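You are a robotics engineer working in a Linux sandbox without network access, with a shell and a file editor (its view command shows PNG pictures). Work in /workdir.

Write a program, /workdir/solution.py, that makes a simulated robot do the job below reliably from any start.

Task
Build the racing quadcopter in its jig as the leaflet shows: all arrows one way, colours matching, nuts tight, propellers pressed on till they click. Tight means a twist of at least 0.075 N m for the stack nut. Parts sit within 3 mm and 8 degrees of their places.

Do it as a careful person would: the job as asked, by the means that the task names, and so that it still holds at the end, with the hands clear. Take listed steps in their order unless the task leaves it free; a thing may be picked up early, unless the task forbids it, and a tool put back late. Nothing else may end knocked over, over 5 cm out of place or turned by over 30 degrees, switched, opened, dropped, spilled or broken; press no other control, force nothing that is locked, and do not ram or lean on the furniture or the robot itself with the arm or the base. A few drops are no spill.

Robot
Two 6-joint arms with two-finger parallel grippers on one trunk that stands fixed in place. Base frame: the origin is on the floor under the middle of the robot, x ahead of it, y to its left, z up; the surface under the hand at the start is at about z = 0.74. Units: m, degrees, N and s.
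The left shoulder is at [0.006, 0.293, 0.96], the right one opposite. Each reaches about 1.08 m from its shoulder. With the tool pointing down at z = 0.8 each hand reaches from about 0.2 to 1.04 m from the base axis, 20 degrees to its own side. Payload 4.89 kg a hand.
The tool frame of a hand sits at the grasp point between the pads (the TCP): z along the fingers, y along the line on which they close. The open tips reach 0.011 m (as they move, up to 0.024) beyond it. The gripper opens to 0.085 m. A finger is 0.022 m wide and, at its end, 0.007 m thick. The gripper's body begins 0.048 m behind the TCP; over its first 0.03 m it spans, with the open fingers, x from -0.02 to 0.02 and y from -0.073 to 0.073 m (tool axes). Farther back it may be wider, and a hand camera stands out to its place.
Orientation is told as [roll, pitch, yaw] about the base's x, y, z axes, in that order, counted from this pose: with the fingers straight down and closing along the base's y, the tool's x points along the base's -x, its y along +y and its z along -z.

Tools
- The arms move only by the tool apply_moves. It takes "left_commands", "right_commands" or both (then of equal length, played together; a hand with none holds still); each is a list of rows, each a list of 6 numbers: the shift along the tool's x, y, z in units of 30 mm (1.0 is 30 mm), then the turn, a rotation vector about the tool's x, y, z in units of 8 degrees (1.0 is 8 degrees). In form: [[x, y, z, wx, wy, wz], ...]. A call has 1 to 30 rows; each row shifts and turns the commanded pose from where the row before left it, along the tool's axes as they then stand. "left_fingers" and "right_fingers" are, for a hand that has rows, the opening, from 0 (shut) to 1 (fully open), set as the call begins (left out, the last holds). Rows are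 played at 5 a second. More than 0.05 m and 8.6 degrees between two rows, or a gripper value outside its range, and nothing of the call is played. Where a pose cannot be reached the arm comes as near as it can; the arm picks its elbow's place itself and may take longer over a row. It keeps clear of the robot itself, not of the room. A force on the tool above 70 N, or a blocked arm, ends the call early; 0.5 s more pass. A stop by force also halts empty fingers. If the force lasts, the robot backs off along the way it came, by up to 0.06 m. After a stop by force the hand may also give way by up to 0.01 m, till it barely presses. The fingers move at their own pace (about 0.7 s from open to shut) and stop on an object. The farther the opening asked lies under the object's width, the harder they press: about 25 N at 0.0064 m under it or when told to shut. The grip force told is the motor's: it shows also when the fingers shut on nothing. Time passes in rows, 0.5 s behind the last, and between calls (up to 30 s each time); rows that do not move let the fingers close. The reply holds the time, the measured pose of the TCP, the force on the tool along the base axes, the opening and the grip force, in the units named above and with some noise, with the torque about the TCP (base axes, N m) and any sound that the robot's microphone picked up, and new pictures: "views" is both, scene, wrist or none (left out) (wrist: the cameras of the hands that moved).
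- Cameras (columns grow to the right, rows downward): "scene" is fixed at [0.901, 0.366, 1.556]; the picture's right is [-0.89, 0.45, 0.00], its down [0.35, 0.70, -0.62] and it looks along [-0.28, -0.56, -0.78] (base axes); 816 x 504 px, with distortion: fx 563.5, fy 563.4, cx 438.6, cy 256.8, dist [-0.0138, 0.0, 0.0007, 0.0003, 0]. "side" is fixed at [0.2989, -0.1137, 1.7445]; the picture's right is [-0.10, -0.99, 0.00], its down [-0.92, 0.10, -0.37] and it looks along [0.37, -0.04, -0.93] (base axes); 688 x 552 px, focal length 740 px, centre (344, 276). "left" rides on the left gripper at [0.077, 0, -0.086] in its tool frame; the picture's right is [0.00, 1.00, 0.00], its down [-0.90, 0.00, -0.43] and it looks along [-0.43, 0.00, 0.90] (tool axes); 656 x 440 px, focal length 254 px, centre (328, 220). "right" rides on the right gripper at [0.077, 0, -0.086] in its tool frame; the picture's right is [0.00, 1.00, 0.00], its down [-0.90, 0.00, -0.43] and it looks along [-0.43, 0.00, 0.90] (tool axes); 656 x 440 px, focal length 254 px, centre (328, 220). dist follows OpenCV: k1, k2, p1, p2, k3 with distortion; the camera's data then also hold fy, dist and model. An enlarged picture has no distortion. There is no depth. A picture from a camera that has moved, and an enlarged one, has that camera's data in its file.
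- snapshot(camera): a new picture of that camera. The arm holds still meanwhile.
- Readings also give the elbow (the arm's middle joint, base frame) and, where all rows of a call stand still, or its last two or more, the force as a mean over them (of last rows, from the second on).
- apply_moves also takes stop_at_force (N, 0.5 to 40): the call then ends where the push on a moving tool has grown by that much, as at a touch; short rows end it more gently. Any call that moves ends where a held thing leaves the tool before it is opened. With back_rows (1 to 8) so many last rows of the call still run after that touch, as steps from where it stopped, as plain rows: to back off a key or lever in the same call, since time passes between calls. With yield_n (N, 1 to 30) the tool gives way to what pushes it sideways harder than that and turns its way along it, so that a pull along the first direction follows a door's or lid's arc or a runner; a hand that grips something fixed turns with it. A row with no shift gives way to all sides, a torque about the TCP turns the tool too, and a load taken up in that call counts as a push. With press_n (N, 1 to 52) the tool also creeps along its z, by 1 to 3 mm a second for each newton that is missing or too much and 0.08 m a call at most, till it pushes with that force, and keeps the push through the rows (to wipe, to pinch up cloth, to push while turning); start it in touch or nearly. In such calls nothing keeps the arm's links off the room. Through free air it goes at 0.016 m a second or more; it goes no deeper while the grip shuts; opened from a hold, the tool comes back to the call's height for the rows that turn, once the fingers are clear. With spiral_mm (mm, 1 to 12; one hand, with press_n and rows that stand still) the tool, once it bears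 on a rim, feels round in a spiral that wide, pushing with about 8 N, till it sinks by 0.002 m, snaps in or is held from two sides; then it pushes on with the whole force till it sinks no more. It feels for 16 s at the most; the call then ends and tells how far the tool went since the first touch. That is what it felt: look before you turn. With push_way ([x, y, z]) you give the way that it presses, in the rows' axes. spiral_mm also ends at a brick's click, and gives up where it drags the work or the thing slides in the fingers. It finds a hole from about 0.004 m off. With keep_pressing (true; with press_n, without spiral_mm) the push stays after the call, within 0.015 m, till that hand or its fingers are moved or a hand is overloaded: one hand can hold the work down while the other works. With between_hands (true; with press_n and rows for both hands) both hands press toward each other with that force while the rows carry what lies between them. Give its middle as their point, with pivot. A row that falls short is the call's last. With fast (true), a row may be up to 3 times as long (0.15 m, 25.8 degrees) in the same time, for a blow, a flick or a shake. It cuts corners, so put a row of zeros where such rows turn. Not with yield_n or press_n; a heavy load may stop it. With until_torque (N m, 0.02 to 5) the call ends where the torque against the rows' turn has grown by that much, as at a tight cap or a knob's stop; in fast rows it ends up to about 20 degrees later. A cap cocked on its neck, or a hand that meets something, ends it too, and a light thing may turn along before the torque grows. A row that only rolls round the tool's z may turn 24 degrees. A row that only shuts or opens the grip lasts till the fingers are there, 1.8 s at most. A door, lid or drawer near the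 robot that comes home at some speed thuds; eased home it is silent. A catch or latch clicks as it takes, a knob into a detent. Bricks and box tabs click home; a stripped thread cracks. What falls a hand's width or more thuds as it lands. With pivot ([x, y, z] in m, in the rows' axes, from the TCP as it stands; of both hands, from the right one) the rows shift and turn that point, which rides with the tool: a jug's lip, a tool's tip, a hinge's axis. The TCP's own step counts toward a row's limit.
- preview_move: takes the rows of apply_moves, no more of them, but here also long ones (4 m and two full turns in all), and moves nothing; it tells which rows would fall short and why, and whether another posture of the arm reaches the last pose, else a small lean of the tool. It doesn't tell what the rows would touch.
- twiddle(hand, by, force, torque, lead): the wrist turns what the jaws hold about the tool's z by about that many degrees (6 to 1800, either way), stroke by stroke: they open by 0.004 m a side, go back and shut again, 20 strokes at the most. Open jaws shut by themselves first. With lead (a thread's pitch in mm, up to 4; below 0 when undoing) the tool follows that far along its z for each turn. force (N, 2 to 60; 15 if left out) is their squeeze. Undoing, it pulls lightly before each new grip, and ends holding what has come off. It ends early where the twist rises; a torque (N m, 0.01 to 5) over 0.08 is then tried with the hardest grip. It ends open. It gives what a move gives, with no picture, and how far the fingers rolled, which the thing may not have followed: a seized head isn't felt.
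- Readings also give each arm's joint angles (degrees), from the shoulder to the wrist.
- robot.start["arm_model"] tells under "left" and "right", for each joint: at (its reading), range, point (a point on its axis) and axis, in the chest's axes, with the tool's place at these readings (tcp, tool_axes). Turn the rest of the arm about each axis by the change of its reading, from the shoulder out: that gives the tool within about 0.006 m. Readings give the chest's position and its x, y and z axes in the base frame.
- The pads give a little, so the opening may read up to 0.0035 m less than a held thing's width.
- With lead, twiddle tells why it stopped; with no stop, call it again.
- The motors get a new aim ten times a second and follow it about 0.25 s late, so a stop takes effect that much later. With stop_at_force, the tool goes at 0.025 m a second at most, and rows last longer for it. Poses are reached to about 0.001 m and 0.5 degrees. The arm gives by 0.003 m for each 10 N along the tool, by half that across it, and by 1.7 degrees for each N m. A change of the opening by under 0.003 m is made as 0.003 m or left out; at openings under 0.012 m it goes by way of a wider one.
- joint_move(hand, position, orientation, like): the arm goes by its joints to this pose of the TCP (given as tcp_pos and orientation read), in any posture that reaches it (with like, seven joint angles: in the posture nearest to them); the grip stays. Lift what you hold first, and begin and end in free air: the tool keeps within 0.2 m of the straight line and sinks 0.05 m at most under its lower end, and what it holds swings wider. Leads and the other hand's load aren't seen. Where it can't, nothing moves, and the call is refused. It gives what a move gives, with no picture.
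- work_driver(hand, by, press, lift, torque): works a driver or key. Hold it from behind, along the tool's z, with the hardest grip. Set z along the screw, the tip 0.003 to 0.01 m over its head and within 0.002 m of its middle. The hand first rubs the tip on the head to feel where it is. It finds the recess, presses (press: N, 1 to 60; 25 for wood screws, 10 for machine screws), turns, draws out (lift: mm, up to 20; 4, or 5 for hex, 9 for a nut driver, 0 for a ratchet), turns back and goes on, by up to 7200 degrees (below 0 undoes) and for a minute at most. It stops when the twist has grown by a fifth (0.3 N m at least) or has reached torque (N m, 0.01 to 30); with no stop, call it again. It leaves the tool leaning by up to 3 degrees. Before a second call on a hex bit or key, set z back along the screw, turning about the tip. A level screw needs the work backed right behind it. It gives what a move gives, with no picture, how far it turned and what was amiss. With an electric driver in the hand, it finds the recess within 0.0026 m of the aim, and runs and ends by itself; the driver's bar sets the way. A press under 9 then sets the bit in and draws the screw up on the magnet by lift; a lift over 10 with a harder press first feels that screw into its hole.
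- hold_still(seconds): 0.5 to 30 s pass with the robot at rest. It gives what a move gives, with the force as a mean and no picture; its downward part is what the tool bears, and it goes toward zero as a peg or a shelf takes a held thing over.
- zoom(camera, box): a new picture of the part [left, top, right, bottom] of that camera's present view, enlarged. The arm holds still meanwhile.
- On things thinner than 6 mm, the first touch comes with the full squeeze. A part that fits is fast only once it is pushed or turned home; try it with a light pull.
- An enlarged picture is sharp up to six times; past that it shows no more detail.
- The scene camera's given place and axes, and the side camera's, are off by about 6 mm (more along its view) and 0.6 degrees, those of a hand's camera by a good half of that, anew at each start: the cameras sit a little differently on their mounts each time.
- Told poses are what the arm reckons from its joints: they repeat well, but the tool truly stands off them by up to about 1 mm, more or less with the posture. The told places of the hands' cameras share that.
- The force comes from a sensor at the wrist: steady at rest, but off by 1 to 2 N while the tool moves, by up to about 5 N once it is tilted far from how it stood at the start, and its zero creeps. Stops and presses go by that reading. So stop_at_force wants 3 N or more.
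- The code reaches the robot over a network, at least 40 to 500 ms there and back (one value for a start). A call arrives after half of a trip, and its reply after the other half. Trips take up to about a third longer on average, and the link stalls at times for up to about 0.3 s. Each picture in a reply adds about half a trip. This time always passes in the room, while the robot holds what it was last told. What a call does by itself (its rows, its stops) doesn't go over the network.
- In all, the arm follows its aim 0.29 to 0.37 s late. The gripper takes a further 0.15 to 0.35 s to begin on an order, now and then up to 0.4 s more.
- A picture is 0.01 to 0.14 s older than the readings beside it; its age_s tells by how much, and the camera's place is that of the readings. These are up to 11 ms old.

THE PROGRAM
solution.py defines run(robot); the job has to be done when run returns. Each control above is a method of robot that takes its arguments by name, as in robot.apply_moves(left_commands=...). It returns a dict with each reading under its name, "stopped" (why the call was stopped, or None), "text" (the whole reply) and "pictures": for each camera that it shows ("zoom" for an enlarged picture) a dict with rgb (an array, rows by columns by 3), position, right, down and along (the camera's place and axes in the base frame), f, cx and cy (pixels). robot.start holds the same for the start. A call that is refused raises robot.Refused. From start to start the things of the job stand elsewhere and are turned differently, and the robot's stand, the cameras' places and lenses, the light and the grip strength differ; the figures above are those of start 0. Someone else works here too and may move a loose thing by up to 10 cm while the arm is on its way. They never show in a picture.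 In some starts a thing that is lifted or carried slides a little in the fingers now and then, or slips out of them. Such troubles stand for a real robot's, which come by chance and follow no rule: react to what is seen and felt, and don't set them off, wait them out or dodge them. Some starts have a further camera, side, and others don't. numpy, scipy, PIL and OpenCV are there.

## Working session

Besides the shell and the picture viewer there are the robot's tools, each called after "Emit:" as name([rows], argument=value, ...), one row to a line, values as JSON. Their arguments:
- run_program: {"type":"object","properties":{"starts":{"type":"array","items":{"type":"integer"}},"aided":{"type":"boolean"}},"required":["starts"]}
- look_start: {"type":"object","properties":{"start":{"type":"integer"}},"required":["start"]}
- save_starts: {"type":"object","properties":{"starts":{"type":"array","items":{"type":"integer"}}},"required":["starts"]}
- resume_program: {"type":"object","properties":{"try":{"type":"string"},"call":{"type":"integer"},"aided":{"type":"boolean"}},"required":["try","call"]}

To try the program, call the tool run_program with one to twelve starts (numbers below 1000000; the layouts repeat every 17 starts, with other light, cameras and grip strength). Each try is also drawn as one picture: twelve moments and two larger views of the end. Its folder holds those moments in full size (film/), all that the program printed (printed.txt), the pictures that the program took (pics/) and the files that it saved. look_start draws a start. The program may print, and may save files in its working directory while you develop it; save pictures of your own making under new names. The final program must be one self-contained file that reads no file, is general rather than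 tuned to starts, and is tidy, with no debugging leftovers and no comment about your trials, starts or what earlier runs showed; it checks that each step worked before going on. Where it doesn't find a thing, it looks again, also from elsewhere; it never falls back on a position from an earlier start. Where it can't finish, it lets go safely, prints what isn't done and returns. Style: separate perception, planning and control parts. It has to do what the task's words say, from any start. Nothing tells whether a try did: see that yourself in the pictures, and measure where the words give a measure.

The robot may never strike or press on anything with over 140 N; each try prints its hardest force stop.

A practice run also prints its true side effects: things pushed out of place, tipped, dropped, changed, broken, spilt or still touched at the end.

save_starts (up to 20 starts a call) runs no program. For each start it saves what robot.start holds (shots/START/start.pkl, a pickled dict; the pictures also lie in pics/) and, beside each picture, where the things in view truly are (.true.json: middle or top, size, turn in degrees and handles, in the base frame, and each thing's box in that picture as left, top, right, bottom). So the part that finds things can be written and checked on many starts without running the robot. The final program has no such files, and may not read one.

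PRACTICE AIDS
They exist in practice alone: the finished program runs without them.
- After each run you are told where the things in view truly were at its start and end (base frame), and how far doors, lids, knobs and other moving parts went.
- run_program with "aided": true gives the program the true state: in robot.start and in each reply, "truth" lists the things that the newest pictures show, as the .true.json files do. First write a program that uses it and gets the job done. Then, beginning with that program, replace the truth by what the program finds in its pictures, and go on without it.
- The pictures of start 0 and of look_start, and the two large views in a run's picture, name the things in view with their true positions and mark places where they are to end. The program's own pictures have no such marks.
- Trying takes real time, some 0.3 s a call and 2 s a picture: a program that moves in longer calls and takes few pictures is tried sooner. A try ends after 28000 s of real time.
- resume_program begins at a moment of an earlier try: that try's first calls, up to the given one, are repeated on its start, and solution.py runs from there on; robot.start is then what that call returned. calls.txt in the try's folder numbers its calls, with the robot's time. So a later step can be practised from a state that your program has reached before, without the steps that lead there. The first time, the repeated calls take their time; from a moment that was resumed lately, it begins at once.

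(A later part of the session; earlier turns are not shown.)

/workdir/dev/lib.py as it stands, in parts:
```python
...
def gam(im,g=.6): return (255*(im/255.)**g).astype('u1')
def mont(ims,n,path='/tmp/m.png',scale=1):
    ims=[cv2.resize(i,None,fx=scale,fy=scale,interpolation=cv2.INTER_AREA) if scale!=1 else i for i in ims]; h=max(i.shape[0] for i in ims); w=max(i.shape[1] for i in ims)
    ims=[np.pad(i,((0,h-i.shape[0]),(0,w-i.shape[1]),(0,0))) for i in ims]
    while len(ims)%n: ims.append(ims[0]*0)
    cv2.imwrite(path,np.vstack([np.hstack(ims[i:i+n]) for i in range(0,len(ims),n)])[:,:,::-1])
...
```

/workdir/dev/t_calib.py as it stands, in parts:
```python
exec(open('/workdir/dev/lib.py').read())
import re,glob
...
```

```bash
cd /workdir && for s in 152 153 154 155 156 157 158 159 160 161 162 163; do d=runs/038_start$s; echo "== $s printed: $(wc -c < $d/printed.txt) bytes: $(head -c 300 $d/printed.txt)"; done; ls runs/038_start152 runs/038_start152/film; head -c 1500 runs/038_start152/calls.txt; cat dev/lib.py | head -40
```

```text
== 152 printed: 0 bytes: 
== 153 printed: 0 bytes: 
== 154 printed: 0 bytes: 
== 155 printed: 0 bytes: 
== 156 printed: 0 bytes: 
== 157 printed: 0 bytes: 
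== 158 printed: 0 bytes: 
== 159 printed: 0 bytes: 
== 160 printed: 0 bytes: 
== 161 printed: 0 bytes: 
== 162 printed: 0 bytes: 
== 163 printed: 0 bytes: 
runs/038_start152:
calls.txt
film
film.png
pics
printed.txt
solution.py

runs/038_start152/film:
00_0s.png
01_37s.png
02_74s.png
03_117s.png
04_207s.png
05_288s.png
06_461s.png
07_637s.png
08_942s.png
09_1133s.png
10_1441s.png
11_1653s.png
1 1.4 s apply_moves
2 2.5 s apply_moves
3 5.9 s apply_moves
4 7.8 s apply_moves
5 7.9 s snapshot
6 9.1 s apply_moves
7 9.3 s snapshot
8 11.3 s apply_moves
9 11.4 s snapshot
10 11.5 s zoom
11 13.9 s apply_moves
12 14.0 s zoom
13 17.2 s apply_moves
14 19.6 s apply_moves
15 23.8 s apply_moves
16 23.9 s zoom
17 27.1 s apply_moves
18 27.1 s zoom
19 30.6 s apply_moves
20 30.6 s zoom
21 34.0 s apply_moves
22 34.1 s zoom
23 37.3 s apply_moves
24 37.4 s zoom
25 44.4 s apply_moves
26 44.5 s zoom
27 46.9 s apply_moves
28 47.0 s zoom
29 49.4 s apply_moves
30 49.5 s zoom
31 54.0 s apply_moves
32 54.1 s zoom
33 56.0 s apply_moves
34 56.1 s zoom
35 58.3 s apply_moves
36 58.4 s zoom
37 60.2 s apply_moves
38 60.2 s zoom
39 62.4 s apply_moves
40 62.5 s zoom
41 63.9 s apply_moves
42 64.0 s zoom
43 66.0 s apply_moves
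44 66.0 s zoom
45 68.2 s apply_moves
46 68.3 s zoom
47 70.0 s apply_moves
48 73.9 s apply_moves
49 74.0 s snapshot
50 75.9 s apply_moves
51 76.1 s snapshot
52 78.1 s apply_moves
53 78.2 s snapshot
54 78.3 s zoom
55 84.3 s apply_moves
56 84.4 s zoom
57 87.6 s apply_moves
58 87.6 s zoom
59 90.8 s apply_moves
60 90.9 s zoom
61 94.1 s apply_moves
62 94.2 s zoom
63 97.4 s apply_moves
64 97.5 s zoom
65 102.4 s apply_moves
66 102.5 s zoom
67 104.7 s apply_moves
68 104.7 s zoom
69 106.8 s apply_moves
70 106.9 s zoom
71 108.5 s apply_moves
72 108.6 s zoom
73 110.6 s apply_moves
74 110.6 s zoom
75 112.2 s apply_moves
76 112.3 s zoom
77 114.3 s apply_moves
78 114.3 s zoom
79 116.5 s apply_move"""exec(open('dev/lib.py').read()) gives the whole library plus picture helpers."""
import glob as _g, pickle, json, sys, time
for _f in sorted(_g.glob('/workdir/src/*.py')): exec(compile(open(_f).read(),_f,'exec'))
np.set_printoptions(suppress=True,linewidth=170,precision=2)
def f6(F): return np.round([*F[:3,3],yaw_of(F),*step_of(F@pose(yaw=-yaw_of(F)))[3:5]],2).tolist()
def gam(im,g=.6): return (255*(im/255.)**g).astype('u1')
def mont(ims,n,path='/tmp/m.png',scale=1):
    ims=[cv2.resize(i,None,fx=scale,fy=scale,interpolation=cv2.INTER_AREA) if scale!=1 else i for i in ims]; h=max(i.shape[0] for i in ims); w=max(i.shape[1] for i in ims)
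    ims=[np.pad(i,((0,h-i.shape[0]),(0,w-i.shape[1]),(0,0))) for i in ims]
    while len(ims)%n: ims.append(ims[0]*0)
    cv2.imwrite(path,np.vstack([np.hstack(ims[i:i+n]) for i in range(0,len(ims),n)])[:,:,::-1])
def loadlog(run):
    L=pickle.load(open((_g.glob(f'/workdir/runs/{run}/log.pkl')+_g.glob(f'/workdir/runs/{run}*/log.pkl'))[0],'rb'))
    for l in L:
        if 'png' in l: l['pic']['rgb']=cv2.imdecode(l['png'],1)
    return L
def view_of(l,corr=None):
    s=l.get('side','right')
    return View(l['pic'],1000*np.array(l['read'][s+'_tcp_pos']),l.get('correction',np.eye(4)) if corr is None else corr,1000*l['read'][s+'_grip_width'],l.get('table_tint'))
def draw(view,outline,F,im=None,col=(0,255,0),blinds=()):
    if im is None: im=gam(view.rgb,.7)
    e=outline.seen(view,F,blinds)
    for u in view.project(apply(F,e.points)):
        i,j=int(round(u[1])),int(round(u[0])); im[i:i+2,j]=col; im[i,j:j+2]=col
    return im
def ortho(v,F,hx,hy,res,grid=10):
    X,Y=np.meshgrid(np.arange(-hx,hx,res),np.arange(hy,-hy,-res))
    uv=v.project(apply(F,np.stack([X,Y,X*0],-1))).astype('f4')
    im=gam(cv2.remap(v.rgb,uv,None,cv2.INTER_LINEAR),.7)
    if grid:
        o=im.copy()
        for x in np.arange(-(hx//grid)*grid,hx,grid): o[:,min(int(round((x+hx)/res)),o.shape[1]-1)]=(255,255,0) if x==0 else (0,255,255)
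        for y in np.arange(-(hy//grid)*grid,hy,grid): o[min(int(round((hy-y)/res)),o.shape[0]-1)]=(255,255,0) if y==0 else (0,255,255)
        im=(0.7*im+0.3*o).astype('u1')
    return im
def truth(n):
    out=[]
    for f in _g.glob(f'/workdir/shots/{n%17}/**/*.true.json',recursive=True):
        for t in json.load(open(f))['things']:
            if not any(o['name']==t['name'] and o['centre']==t['centre'] for o in out): out.append(t)
```

```bash
cd /workdir && export OMP_NUM_THREADS=1 OPENBLAS_NUM_THREADS=1
python3 - <<'E'
import cv2,glob
im=cv2.imread(glob.glob('runs/038_start152/film/11_*.png')[0]); print(im.shape)
im=cv2.imread('runs/038_start152/film.png'); print(im.shape)
E
ls runs/038_start152/pics | wc -l; ls runs/038_start152/pics | tail -12
```

```text
(400, 640, 3)
(1000, 1280, 3)
452
702_zoom.json
702_zoom.png
707_zoom.json
707_zoom.png
715_zoom.json
715_zoom.png
717_zoom.json
717_zoom.png
719_zoom.json
719_zoom.png
721_zoom.json
721_zoom.png
```

View /workdir/runs/038_start152/film.png

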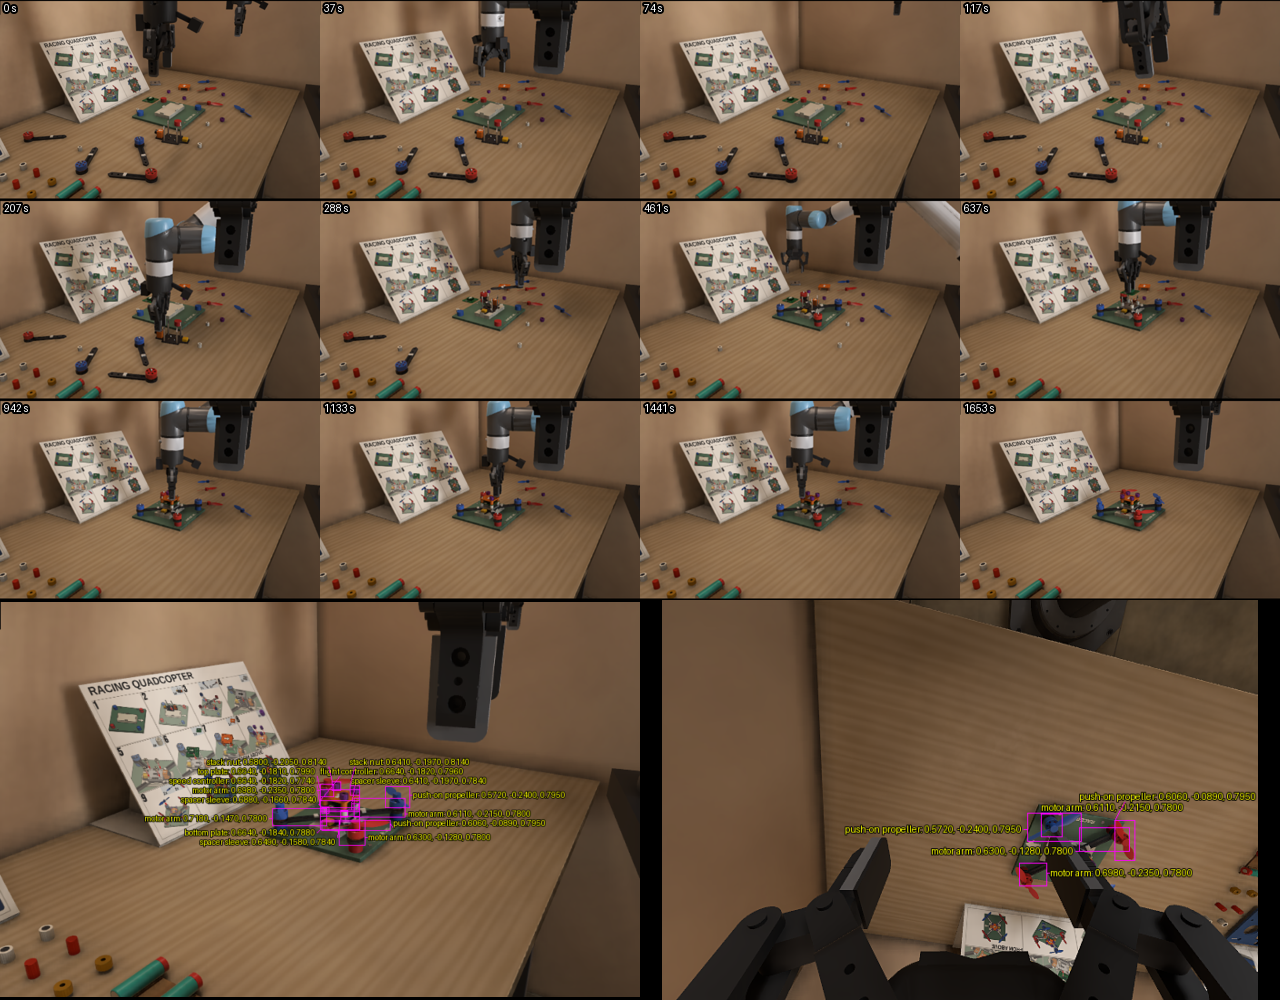

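```bash
cd /workdir && export OMP_NUM_THREADS=1 OPENBLAS_NUM_THREADS=1 && tail -25 runs/038_start152/calls.txt; grep -n "def run" -A60 solution.py | tail -80; cat runs/038_start152/pics/721_zoom.json | head -c 900
```

```text
641 1615.2 s apply_moves
642 1615.3 s zoom
643 1616.6 s apply_moves
644 1620.7 s apply_moves
645 1620.8 s zoom
646 1624.4 s apply_moves
647 1625.5 s apply_moves
648 1626.7 s apply_moves
649 1628.4 s apply_moves
650 1628.5 s zoom
651 1630.9 s apply_moves
652 1632.5 s apply_moves
653 1634.0 s apply_moves
654 1635.7 s apply_moves
655 1636.6 s apply_moves
656 1638.6 s apply_moves
657 1640.2 s apply_moves
658 1640.2 s zoom
659 1644.0 s apply_moves
660 1644.1 s zoom
661 1646.5 s apply_moves
662 1646.5 s zoom
663 1649.0 s apply_moves
664 1649.0 s zoom
665 1652.6 s apply_moves
2705:def run(robot):
2706-    builder = Builder(Link(robot))
2707-    try:
2708-        builder.build()
2709-    except Exception as trouble:        # whatever went wrong, the hands still have to let go
2710-        left = ", ".join(seat.kind.name for seat in builder.seats[len(builder.fitted):])
2711-        print(f"Stopped by {trouble!r}. Not fitted: {left or 'nothing'}.")
2712-    builder.withdraw()
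{"position": [0.714, -0.3423, 1.0396], "right": [-0.0036, 1.0, 0.0023], "down": [0.9939, 0.0033, 0.1106], "along": [0.1106, 0.0026, -0.9939], "f": 399.9, "cx": 139.3, "cy": 346.6, "age_s": 0.026}
```

```bash
cd /workdir && export OMP_NUM_THREADS=1 OPENBLAS_NUM_THREADS=1 && python3 - <<'E'
exec(open('dev/lib.py').read())
import glob
fs=sorted(glob.glob('runs/038_start152/pics/*.png'))[-12:]
print(fs)
mont([gam(cv2.imread(f)[:,:,::-1],.7) for f in fs],4,scale=.55)
E
```

```text
['runs/038_start152/pics/678_zoom.png', 'runs/038_start152/pics/680_zoom.png', 'runs/038_start152/pics/682_zoom.png', 'runs/038_start152/pics/686_zoom.png', 'runs/038_start152/pics/695_zoom.png', 'runs/038_start152/pics/699_zoom.png', 'runs/038_start152/pics/702_zoom.png', 'runs/038_start152/pics/707_zoom.png', 'runs/038_start152/pics/715_zoom.png', 'runs/038_start152/pics/717_zoom.png', 'runs/038_start152/pics/719_zoom.png', 'runs/038_start152/pics/721_zoom.png']
```

View /tmp/m.png

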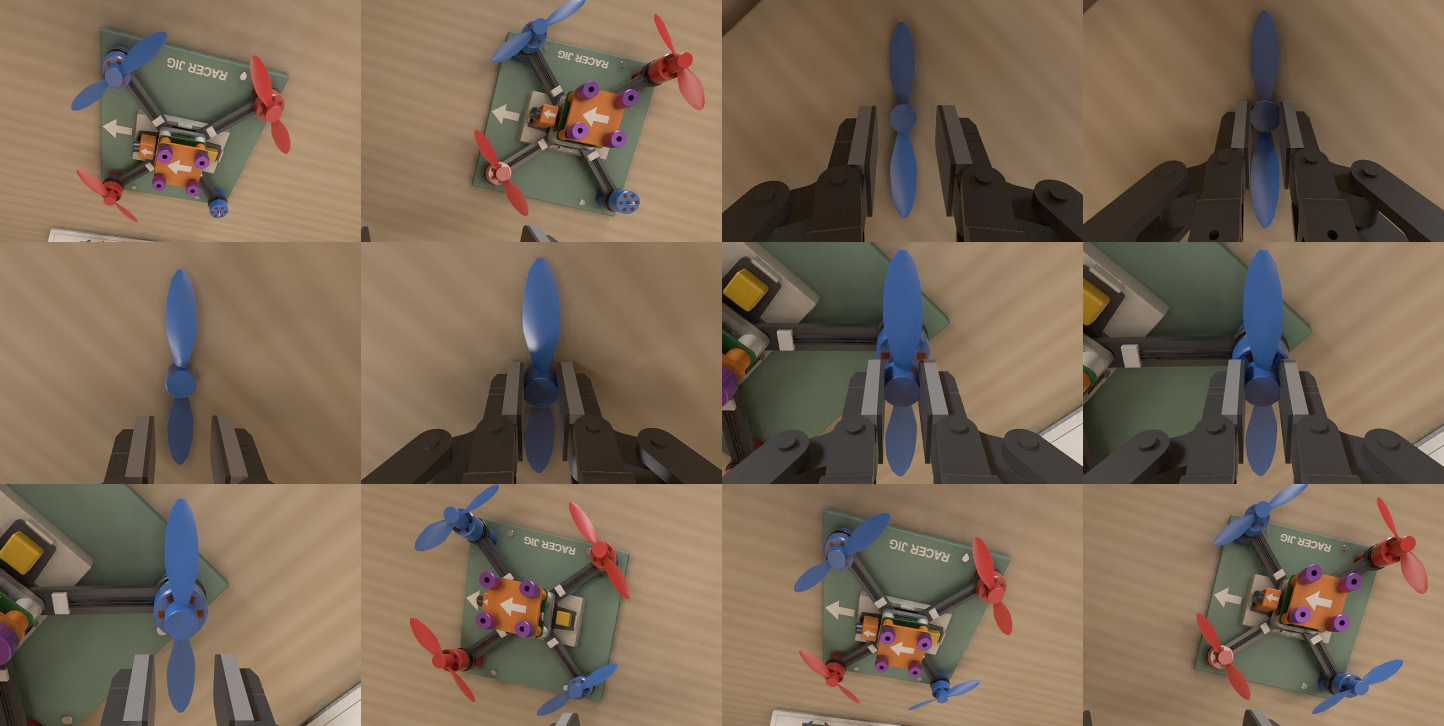

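```bash
cd /workdir && export OMP_NUM_THREADS=1 OPENBLAS_NUM_THREADS=1 && cat > dev/fin.py <<'E'
exec(open('/workdir/dev/lib.py').read())
import glob
run=sys.argv[1]; k=int(sys.argv[2]) if len(sys.argv)>2 else 1
ims=[]
for d in sorted(glob.glob(f'/workdir/runs/{run}_start*')):
    fs=sorted(glob.glob(d+'/pics/*.png'),key=lambda f:int(f.split('/')[-1].split('_')[0]))
    im=np.ascontiguousarray(gam(cv2.imread(fs[-k])[:,:,::-1],.7))
    cv2.putText(im,d[-3:],(8,40),0,1.3,(255,255,0),3); ims.append(im)
mont(ims,4,scale=.72)
E
python3 dev/fin.py 038 1
```

```text
(no output)
```

View /tmp/m.png

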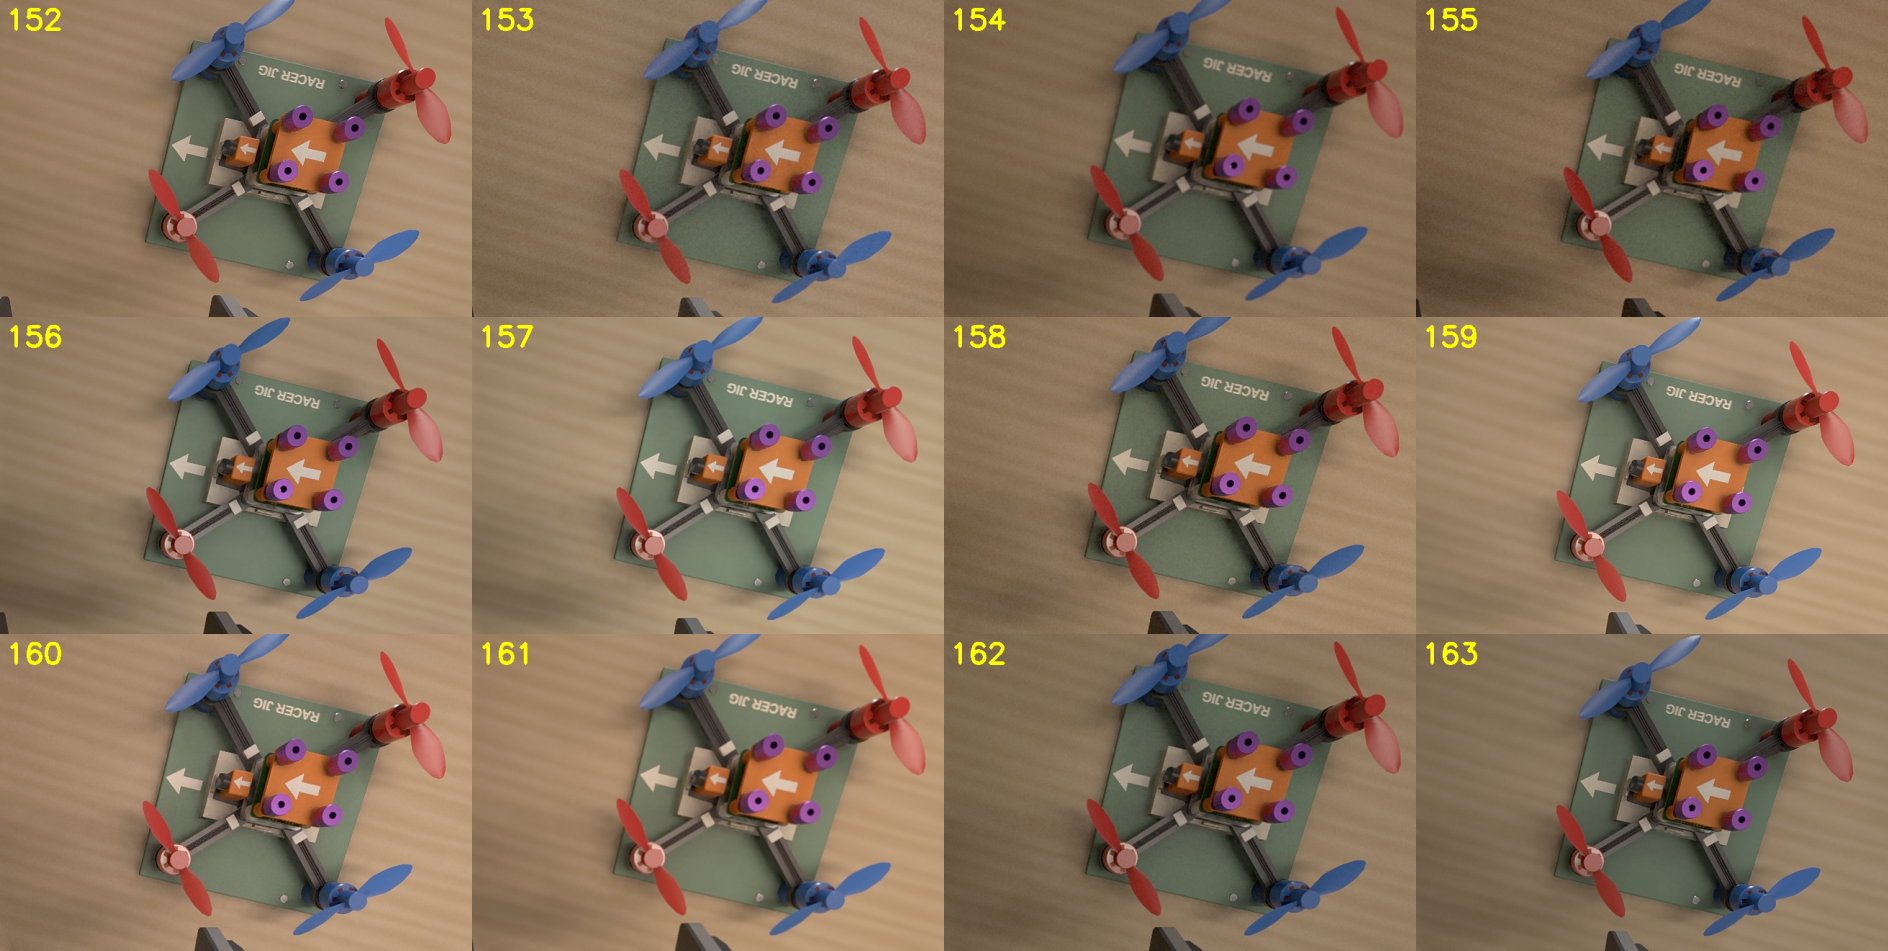

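```bash
cd /workdir && for s in 152 153 154 155 156 157 158 159 160 161 162 163; do d=runs/038_start$s; echo "$s: $(awk '{print $4}' $d/calls.txt | sort | uniq -c | tr '\n' ' ' | tr -s ' ')  extra-fields: $(awk 'NF>4' $d/calls.txt | wc -l)"; done; grep -n "^class \|^    def \|^def " solution.py | sed -n '150,300p' | cut -c1-110
```

```text
152:  431 apply_moves 6 snapshot 12 twiddle 216 zoom   extra-fields: 0
153:  460 apply_moves 6 snapshot 12 twiddle 231 zoom   extra-fields: 0
154:  464 apply_moves 6 snapshot 12 twiddle 222 zoom   extra-fields: 0
155:  419 apply_moves 6 snapshot 12 twiddle 201 zoom   extra-fields: 0
156:  423 apply_moves 6 snapshot 12 twiddle 196 zoom   extra-fields: 0
157:  465 apply_moves 6 snapshot 12 twiddle 228 zoom   extra-fields: 0
158:  420 apply_moves 6 snapshot 13 twiddle 194 zoom   extra-fields: 0
159:  474 apply_moves 6 snapshot 12 twiddle 214 zoom   extra-fields: 0
160:  414 apply_moves 6 snapshot 12 twiddle 196 zoom   extra-fields: 0
161:  427 apply_moves 6 snapshot 12 twiddle 204 zoom   extra-fields: 0
162:  398 apply_moves 6 snapshot 12 twiddle 196 zoom   extra-fields: 0
163:  469 apply_moves 6 snapshot 12 twiddle 232 zoom   extra-fields: 0
1368:    def votes(self, points):
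1375:    def likely_places(self, middle, half):
1383:    def sunk(self, points):
1387:    def score(self, kind, frames, count):
1398:    def fill(self, kind, frame):
1412:def turned_about(frames, centre, turns, shifts):
1420:def distinct(kind, frames, count):
1434:def rough_poses(evidence, kind, places):
1454:def turned_over(kind, frame):
1458:def lookalikes(kind, frame):
1472:def lies_at(thing, place):
1483:def locate(room, kind, views, earlier, middle, half, seats=(), dark_vote=0.0):
1518:def is_upright(view, kind, frame):
1548:def leaflet_seats():
1550:    def on_screws(kind, x, y, z, yaw=0.0):
1566:def finished_model(seats, jig):
1575:def body_points(arm, frame, opening):
1579:def spacing(room, arm, frame, opening, without=None):
1591:def route(room, arm, start, goal, points):
1603:def eye_pose(eye, target, yaw):
1610:def is_open(room, arm, frame):
1617:def viewpoint(room, arm, target, offset):
1626:def grasp_frame(grip, turn, lean=0.0, offset=(0.0, 0.0, 0.0)):
1632:def plan_fitting(room, arm, thing, spot, place):
1653:def open_places(room, arm, near):
1663:def free_spots(room, arm, thing):
1672:def any_grasps(room, arms, thing):
1688:def plan_shift(room, fitter, thing, grasps, place):
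1720:def slant(frames):
1725:def lowest(points):
1730:def pinch_options(thing):
1756:def drawn_back(hand, distance):
1761:def is_among(hand, others):
1765:def exits(room, thing):
1781:def plan_exit(room, arm, hand, width, ways):
1787:def plan_pinch(room, arm, thing, spurned):
1789:    def passes_part(frames, opening):
1814:def plan_setting(room, arm, thing, pinch):
1836:def drag_ways(room, points):
1838:    def cramp(way):
1849:def plan_drag(room, arm, thing, spurned):
1873:class Trouble(Exception):
1877:class Slip(Exception):
1889:class Link:
1892:    def __init__(self, robot):
1896:    def call(self, name, **arguments):
1905:class Hand:
1908:    def __init__(self, link, side, room):
1916:    def reading(self, name):
1920:    def pose(self):
1926:    def width(self):
1929:    def play(self, steps, opening=None, **options):
1943:    def check_load(self, reply):
1952:    def move(self, *goals, opening=None, stride=40.0, **options):
1966:    def travel(self, goal, opening=None):
1982:    def settle(self, goal, point):
1989:    def ease_to(self, goal, force):
1993:    def press(self, force):
2003:    def set_fingers(self, opening):
2006:    def look(self, points=None):
2034:class Scout:
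2037:    def __init__(self, link):
2042:    def rest_pose(self, hand):
2045:    def park(self, hand):
2049:    def use(self, hand):
2054:    def begin(self, kinds):
2065:    def take_stock(self, views, kinds):
2078:    def map_relief(self, hand, x, y):
2094:    def tile(self, x, y, half_x, half_y):
2097:    def look_down(self, hand, x, y, half, height):
2102:    def find_jig(self):
2115:    def feel_height(self):
2125:    def calibrate_camera(self, hand, wide):
2149:    def tile_views(self, hand, shift):
2159:    def survey(self, shift):
2164:    def watch(self, point, half):
2173:    def look_around(self, point):
2188:class Rescuer:
2191:    def __init__(self, scout):
2195:    def remember(self):
2199:    def seek_on_jig(self, kind, seats):
2206:    def seek_at(self, kind, point):
2210:    def sightings(self, kind, near, carefully, seats):
2229:    def find(self, kind, near, carefully, seats=()):
2236:    def recover(self, kind, near, carefully=False, seats=()):
2250:    def stand_up(self, thing, spurned):
2275:    def drag(self, hand, start, way):
2284:    def take_up(self, hand, thing, pinch):
2307:    def set_down(self, hand, setting, opening):
2316:    def put_back(self, hand):
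2340:class Builder:
2343:    def __init__(self, link):
2351:    def build(self):
2365:    def withdraw(self):
2377:    def carrier(self, seat):
2380:    def place(self, seat):
2383:    def fill(self, seat):
2408:    def candidates(self, kind):
2419:    def fetch(self, seat):
2436:    def shift(self, thing, later, place):
2447:    def clear_way(self):
2459:    def find_again(self, thing):
2469:    def confirm(self, hand, thing):
2485:    def take(self, hand, thing, grasp):
2513:    def measure_grasp(self, hand):
2523:    def measure_load(self, view):
2543:    def measure_carrier(self, view, seat):
2557:    def let_go(self, hand, thing):
2564:    def put_down(self, hand, spot):
2572:    def load_extent(self):
2575:    def surroundings(self, seat):
2584:    def put_on(self, seat, turn):
2614:    def threads(self, goal):
2626:    def fasten(self, seat):
2631:    def tighten(self, place):
2644:    def square_up(self):
2658:    def turn_true(self, seat):
2666:    def press_home(self, seat):
2683:    def straighten(self, seat):
2690:    def sits(self, thing, seat):
2705:def run(robot):
```

```bash
cd /workdir && cat dev/trace.py | head -120; cat dev/ev.sh
```

```text
import pickle as _pk, time as _tm, os as _os
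_TF=open('trace.txt','w')
def _tr(*a): print(*a,file=_TF,flush=True)
_LOG=[]; _call=Link.call; _H={}; _hi=Hand.__init__
def _hinit(self,link,side,room): _hi(self,link,side,room); _H[side]=self
Hand.__init__=_hinit
_X=0; _N=[0]
def _traced(self,name,**a):
    r=_call(self,name,**a); _N[0]+=1
    h='left' if ('left_commands' in a or a.get('camera')=='left' or a.get('hand')=='left') else 'right'
    if name in('zoom','snapshot'):
        p=list(r['pictures'].values())[0]
        _LOG.append(dict(n=_N[0],side=h,pic={k:v for k,v in p.items() if k!='rgb'},png=cv2.imencode('.png',p['rgb'])[1],width=_H[h].width,correction=_H[h].correction.copy(),table_tint=_H[h].table_tint,read={k:v for k,v in self.readings.items() if k not in('pictures','arm_model','text')}))
        _tr(f'  #{_N[0]} pic{len(_LOG)-1} {h} f={p["f"]}')
    else:
        H=_H[h]; P=H.pose
        std=('time','left_','right_','chest','left joints','right joints')
        extra=[l for l in r['text'].splitlines() if not l.startswith(std)]
        o={k:v for k,v in a.items() if not k.endswith('commands')}
        _tr(f'  #{_N[0]} t={r.get("time")} {name[:5]} {h[0]} {len(a.get(h+"_commands",[]))} {({k:(round(v,3) if isinstance(v,float) else v) for k,v in o.items()}) or ""} p={np.round(P[:3,3],1).tolist()} o={H.reading("orientation")} F={H.reading("contact_force")} w={H.width:.1f} g={H.reading("grasp_force")}',*([x[:110] for x in extra]))
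    return r
Link.call=_traced
def _save(): _pk.dump(_LOG,open('log.pkl','wb'))
def f6(F): return np.round([*F[:3,3],yaw_of(F),*step_of(F@pose(yaw=-yaw_of(F)))[3:5]],2).tolist()
def note(tag,name,F=None,fit=None):
    _tr(tag,name,f6(F) if isinstance(F,np.ndarray) and F.shape==(4,4) else F,*([f'share {fit.share:.2f} sup {fit.support}'] if fit else []))
_run=run
def run(robot):
    t0=_tm.time()
    try: _run(robot)
    finally: _save(); _tr('real',round(_tm.time()-t0))
#!/bin/bash
# ev.sh RUN_START [max]: the notable events of a try
grep -nE "^(DROP|SLIP|LOCATE|ODD|RESCUE|DRAG|ERROR|real)|^THREAD.* [3-9]\.|heard: th|^SEAT.*share 0.[0-5]|^HELD.*share 0.[0-6]" /workdir/runs/$1/trace.txt | grep -v "^[0-9]*:  #" | sed -e 's/\.[0-9]*\([],]\)/\1/g; s/, /,/g; s/ sup .*//; s/ filled / f /; s/ edges / e /; s/ before / b /;s/ share / s /' | cut -c1-130 | head -${2:-60}
tail -3 /workdir/runs/$1/printed.txt 2>/dev/null | cut -c1-200
```

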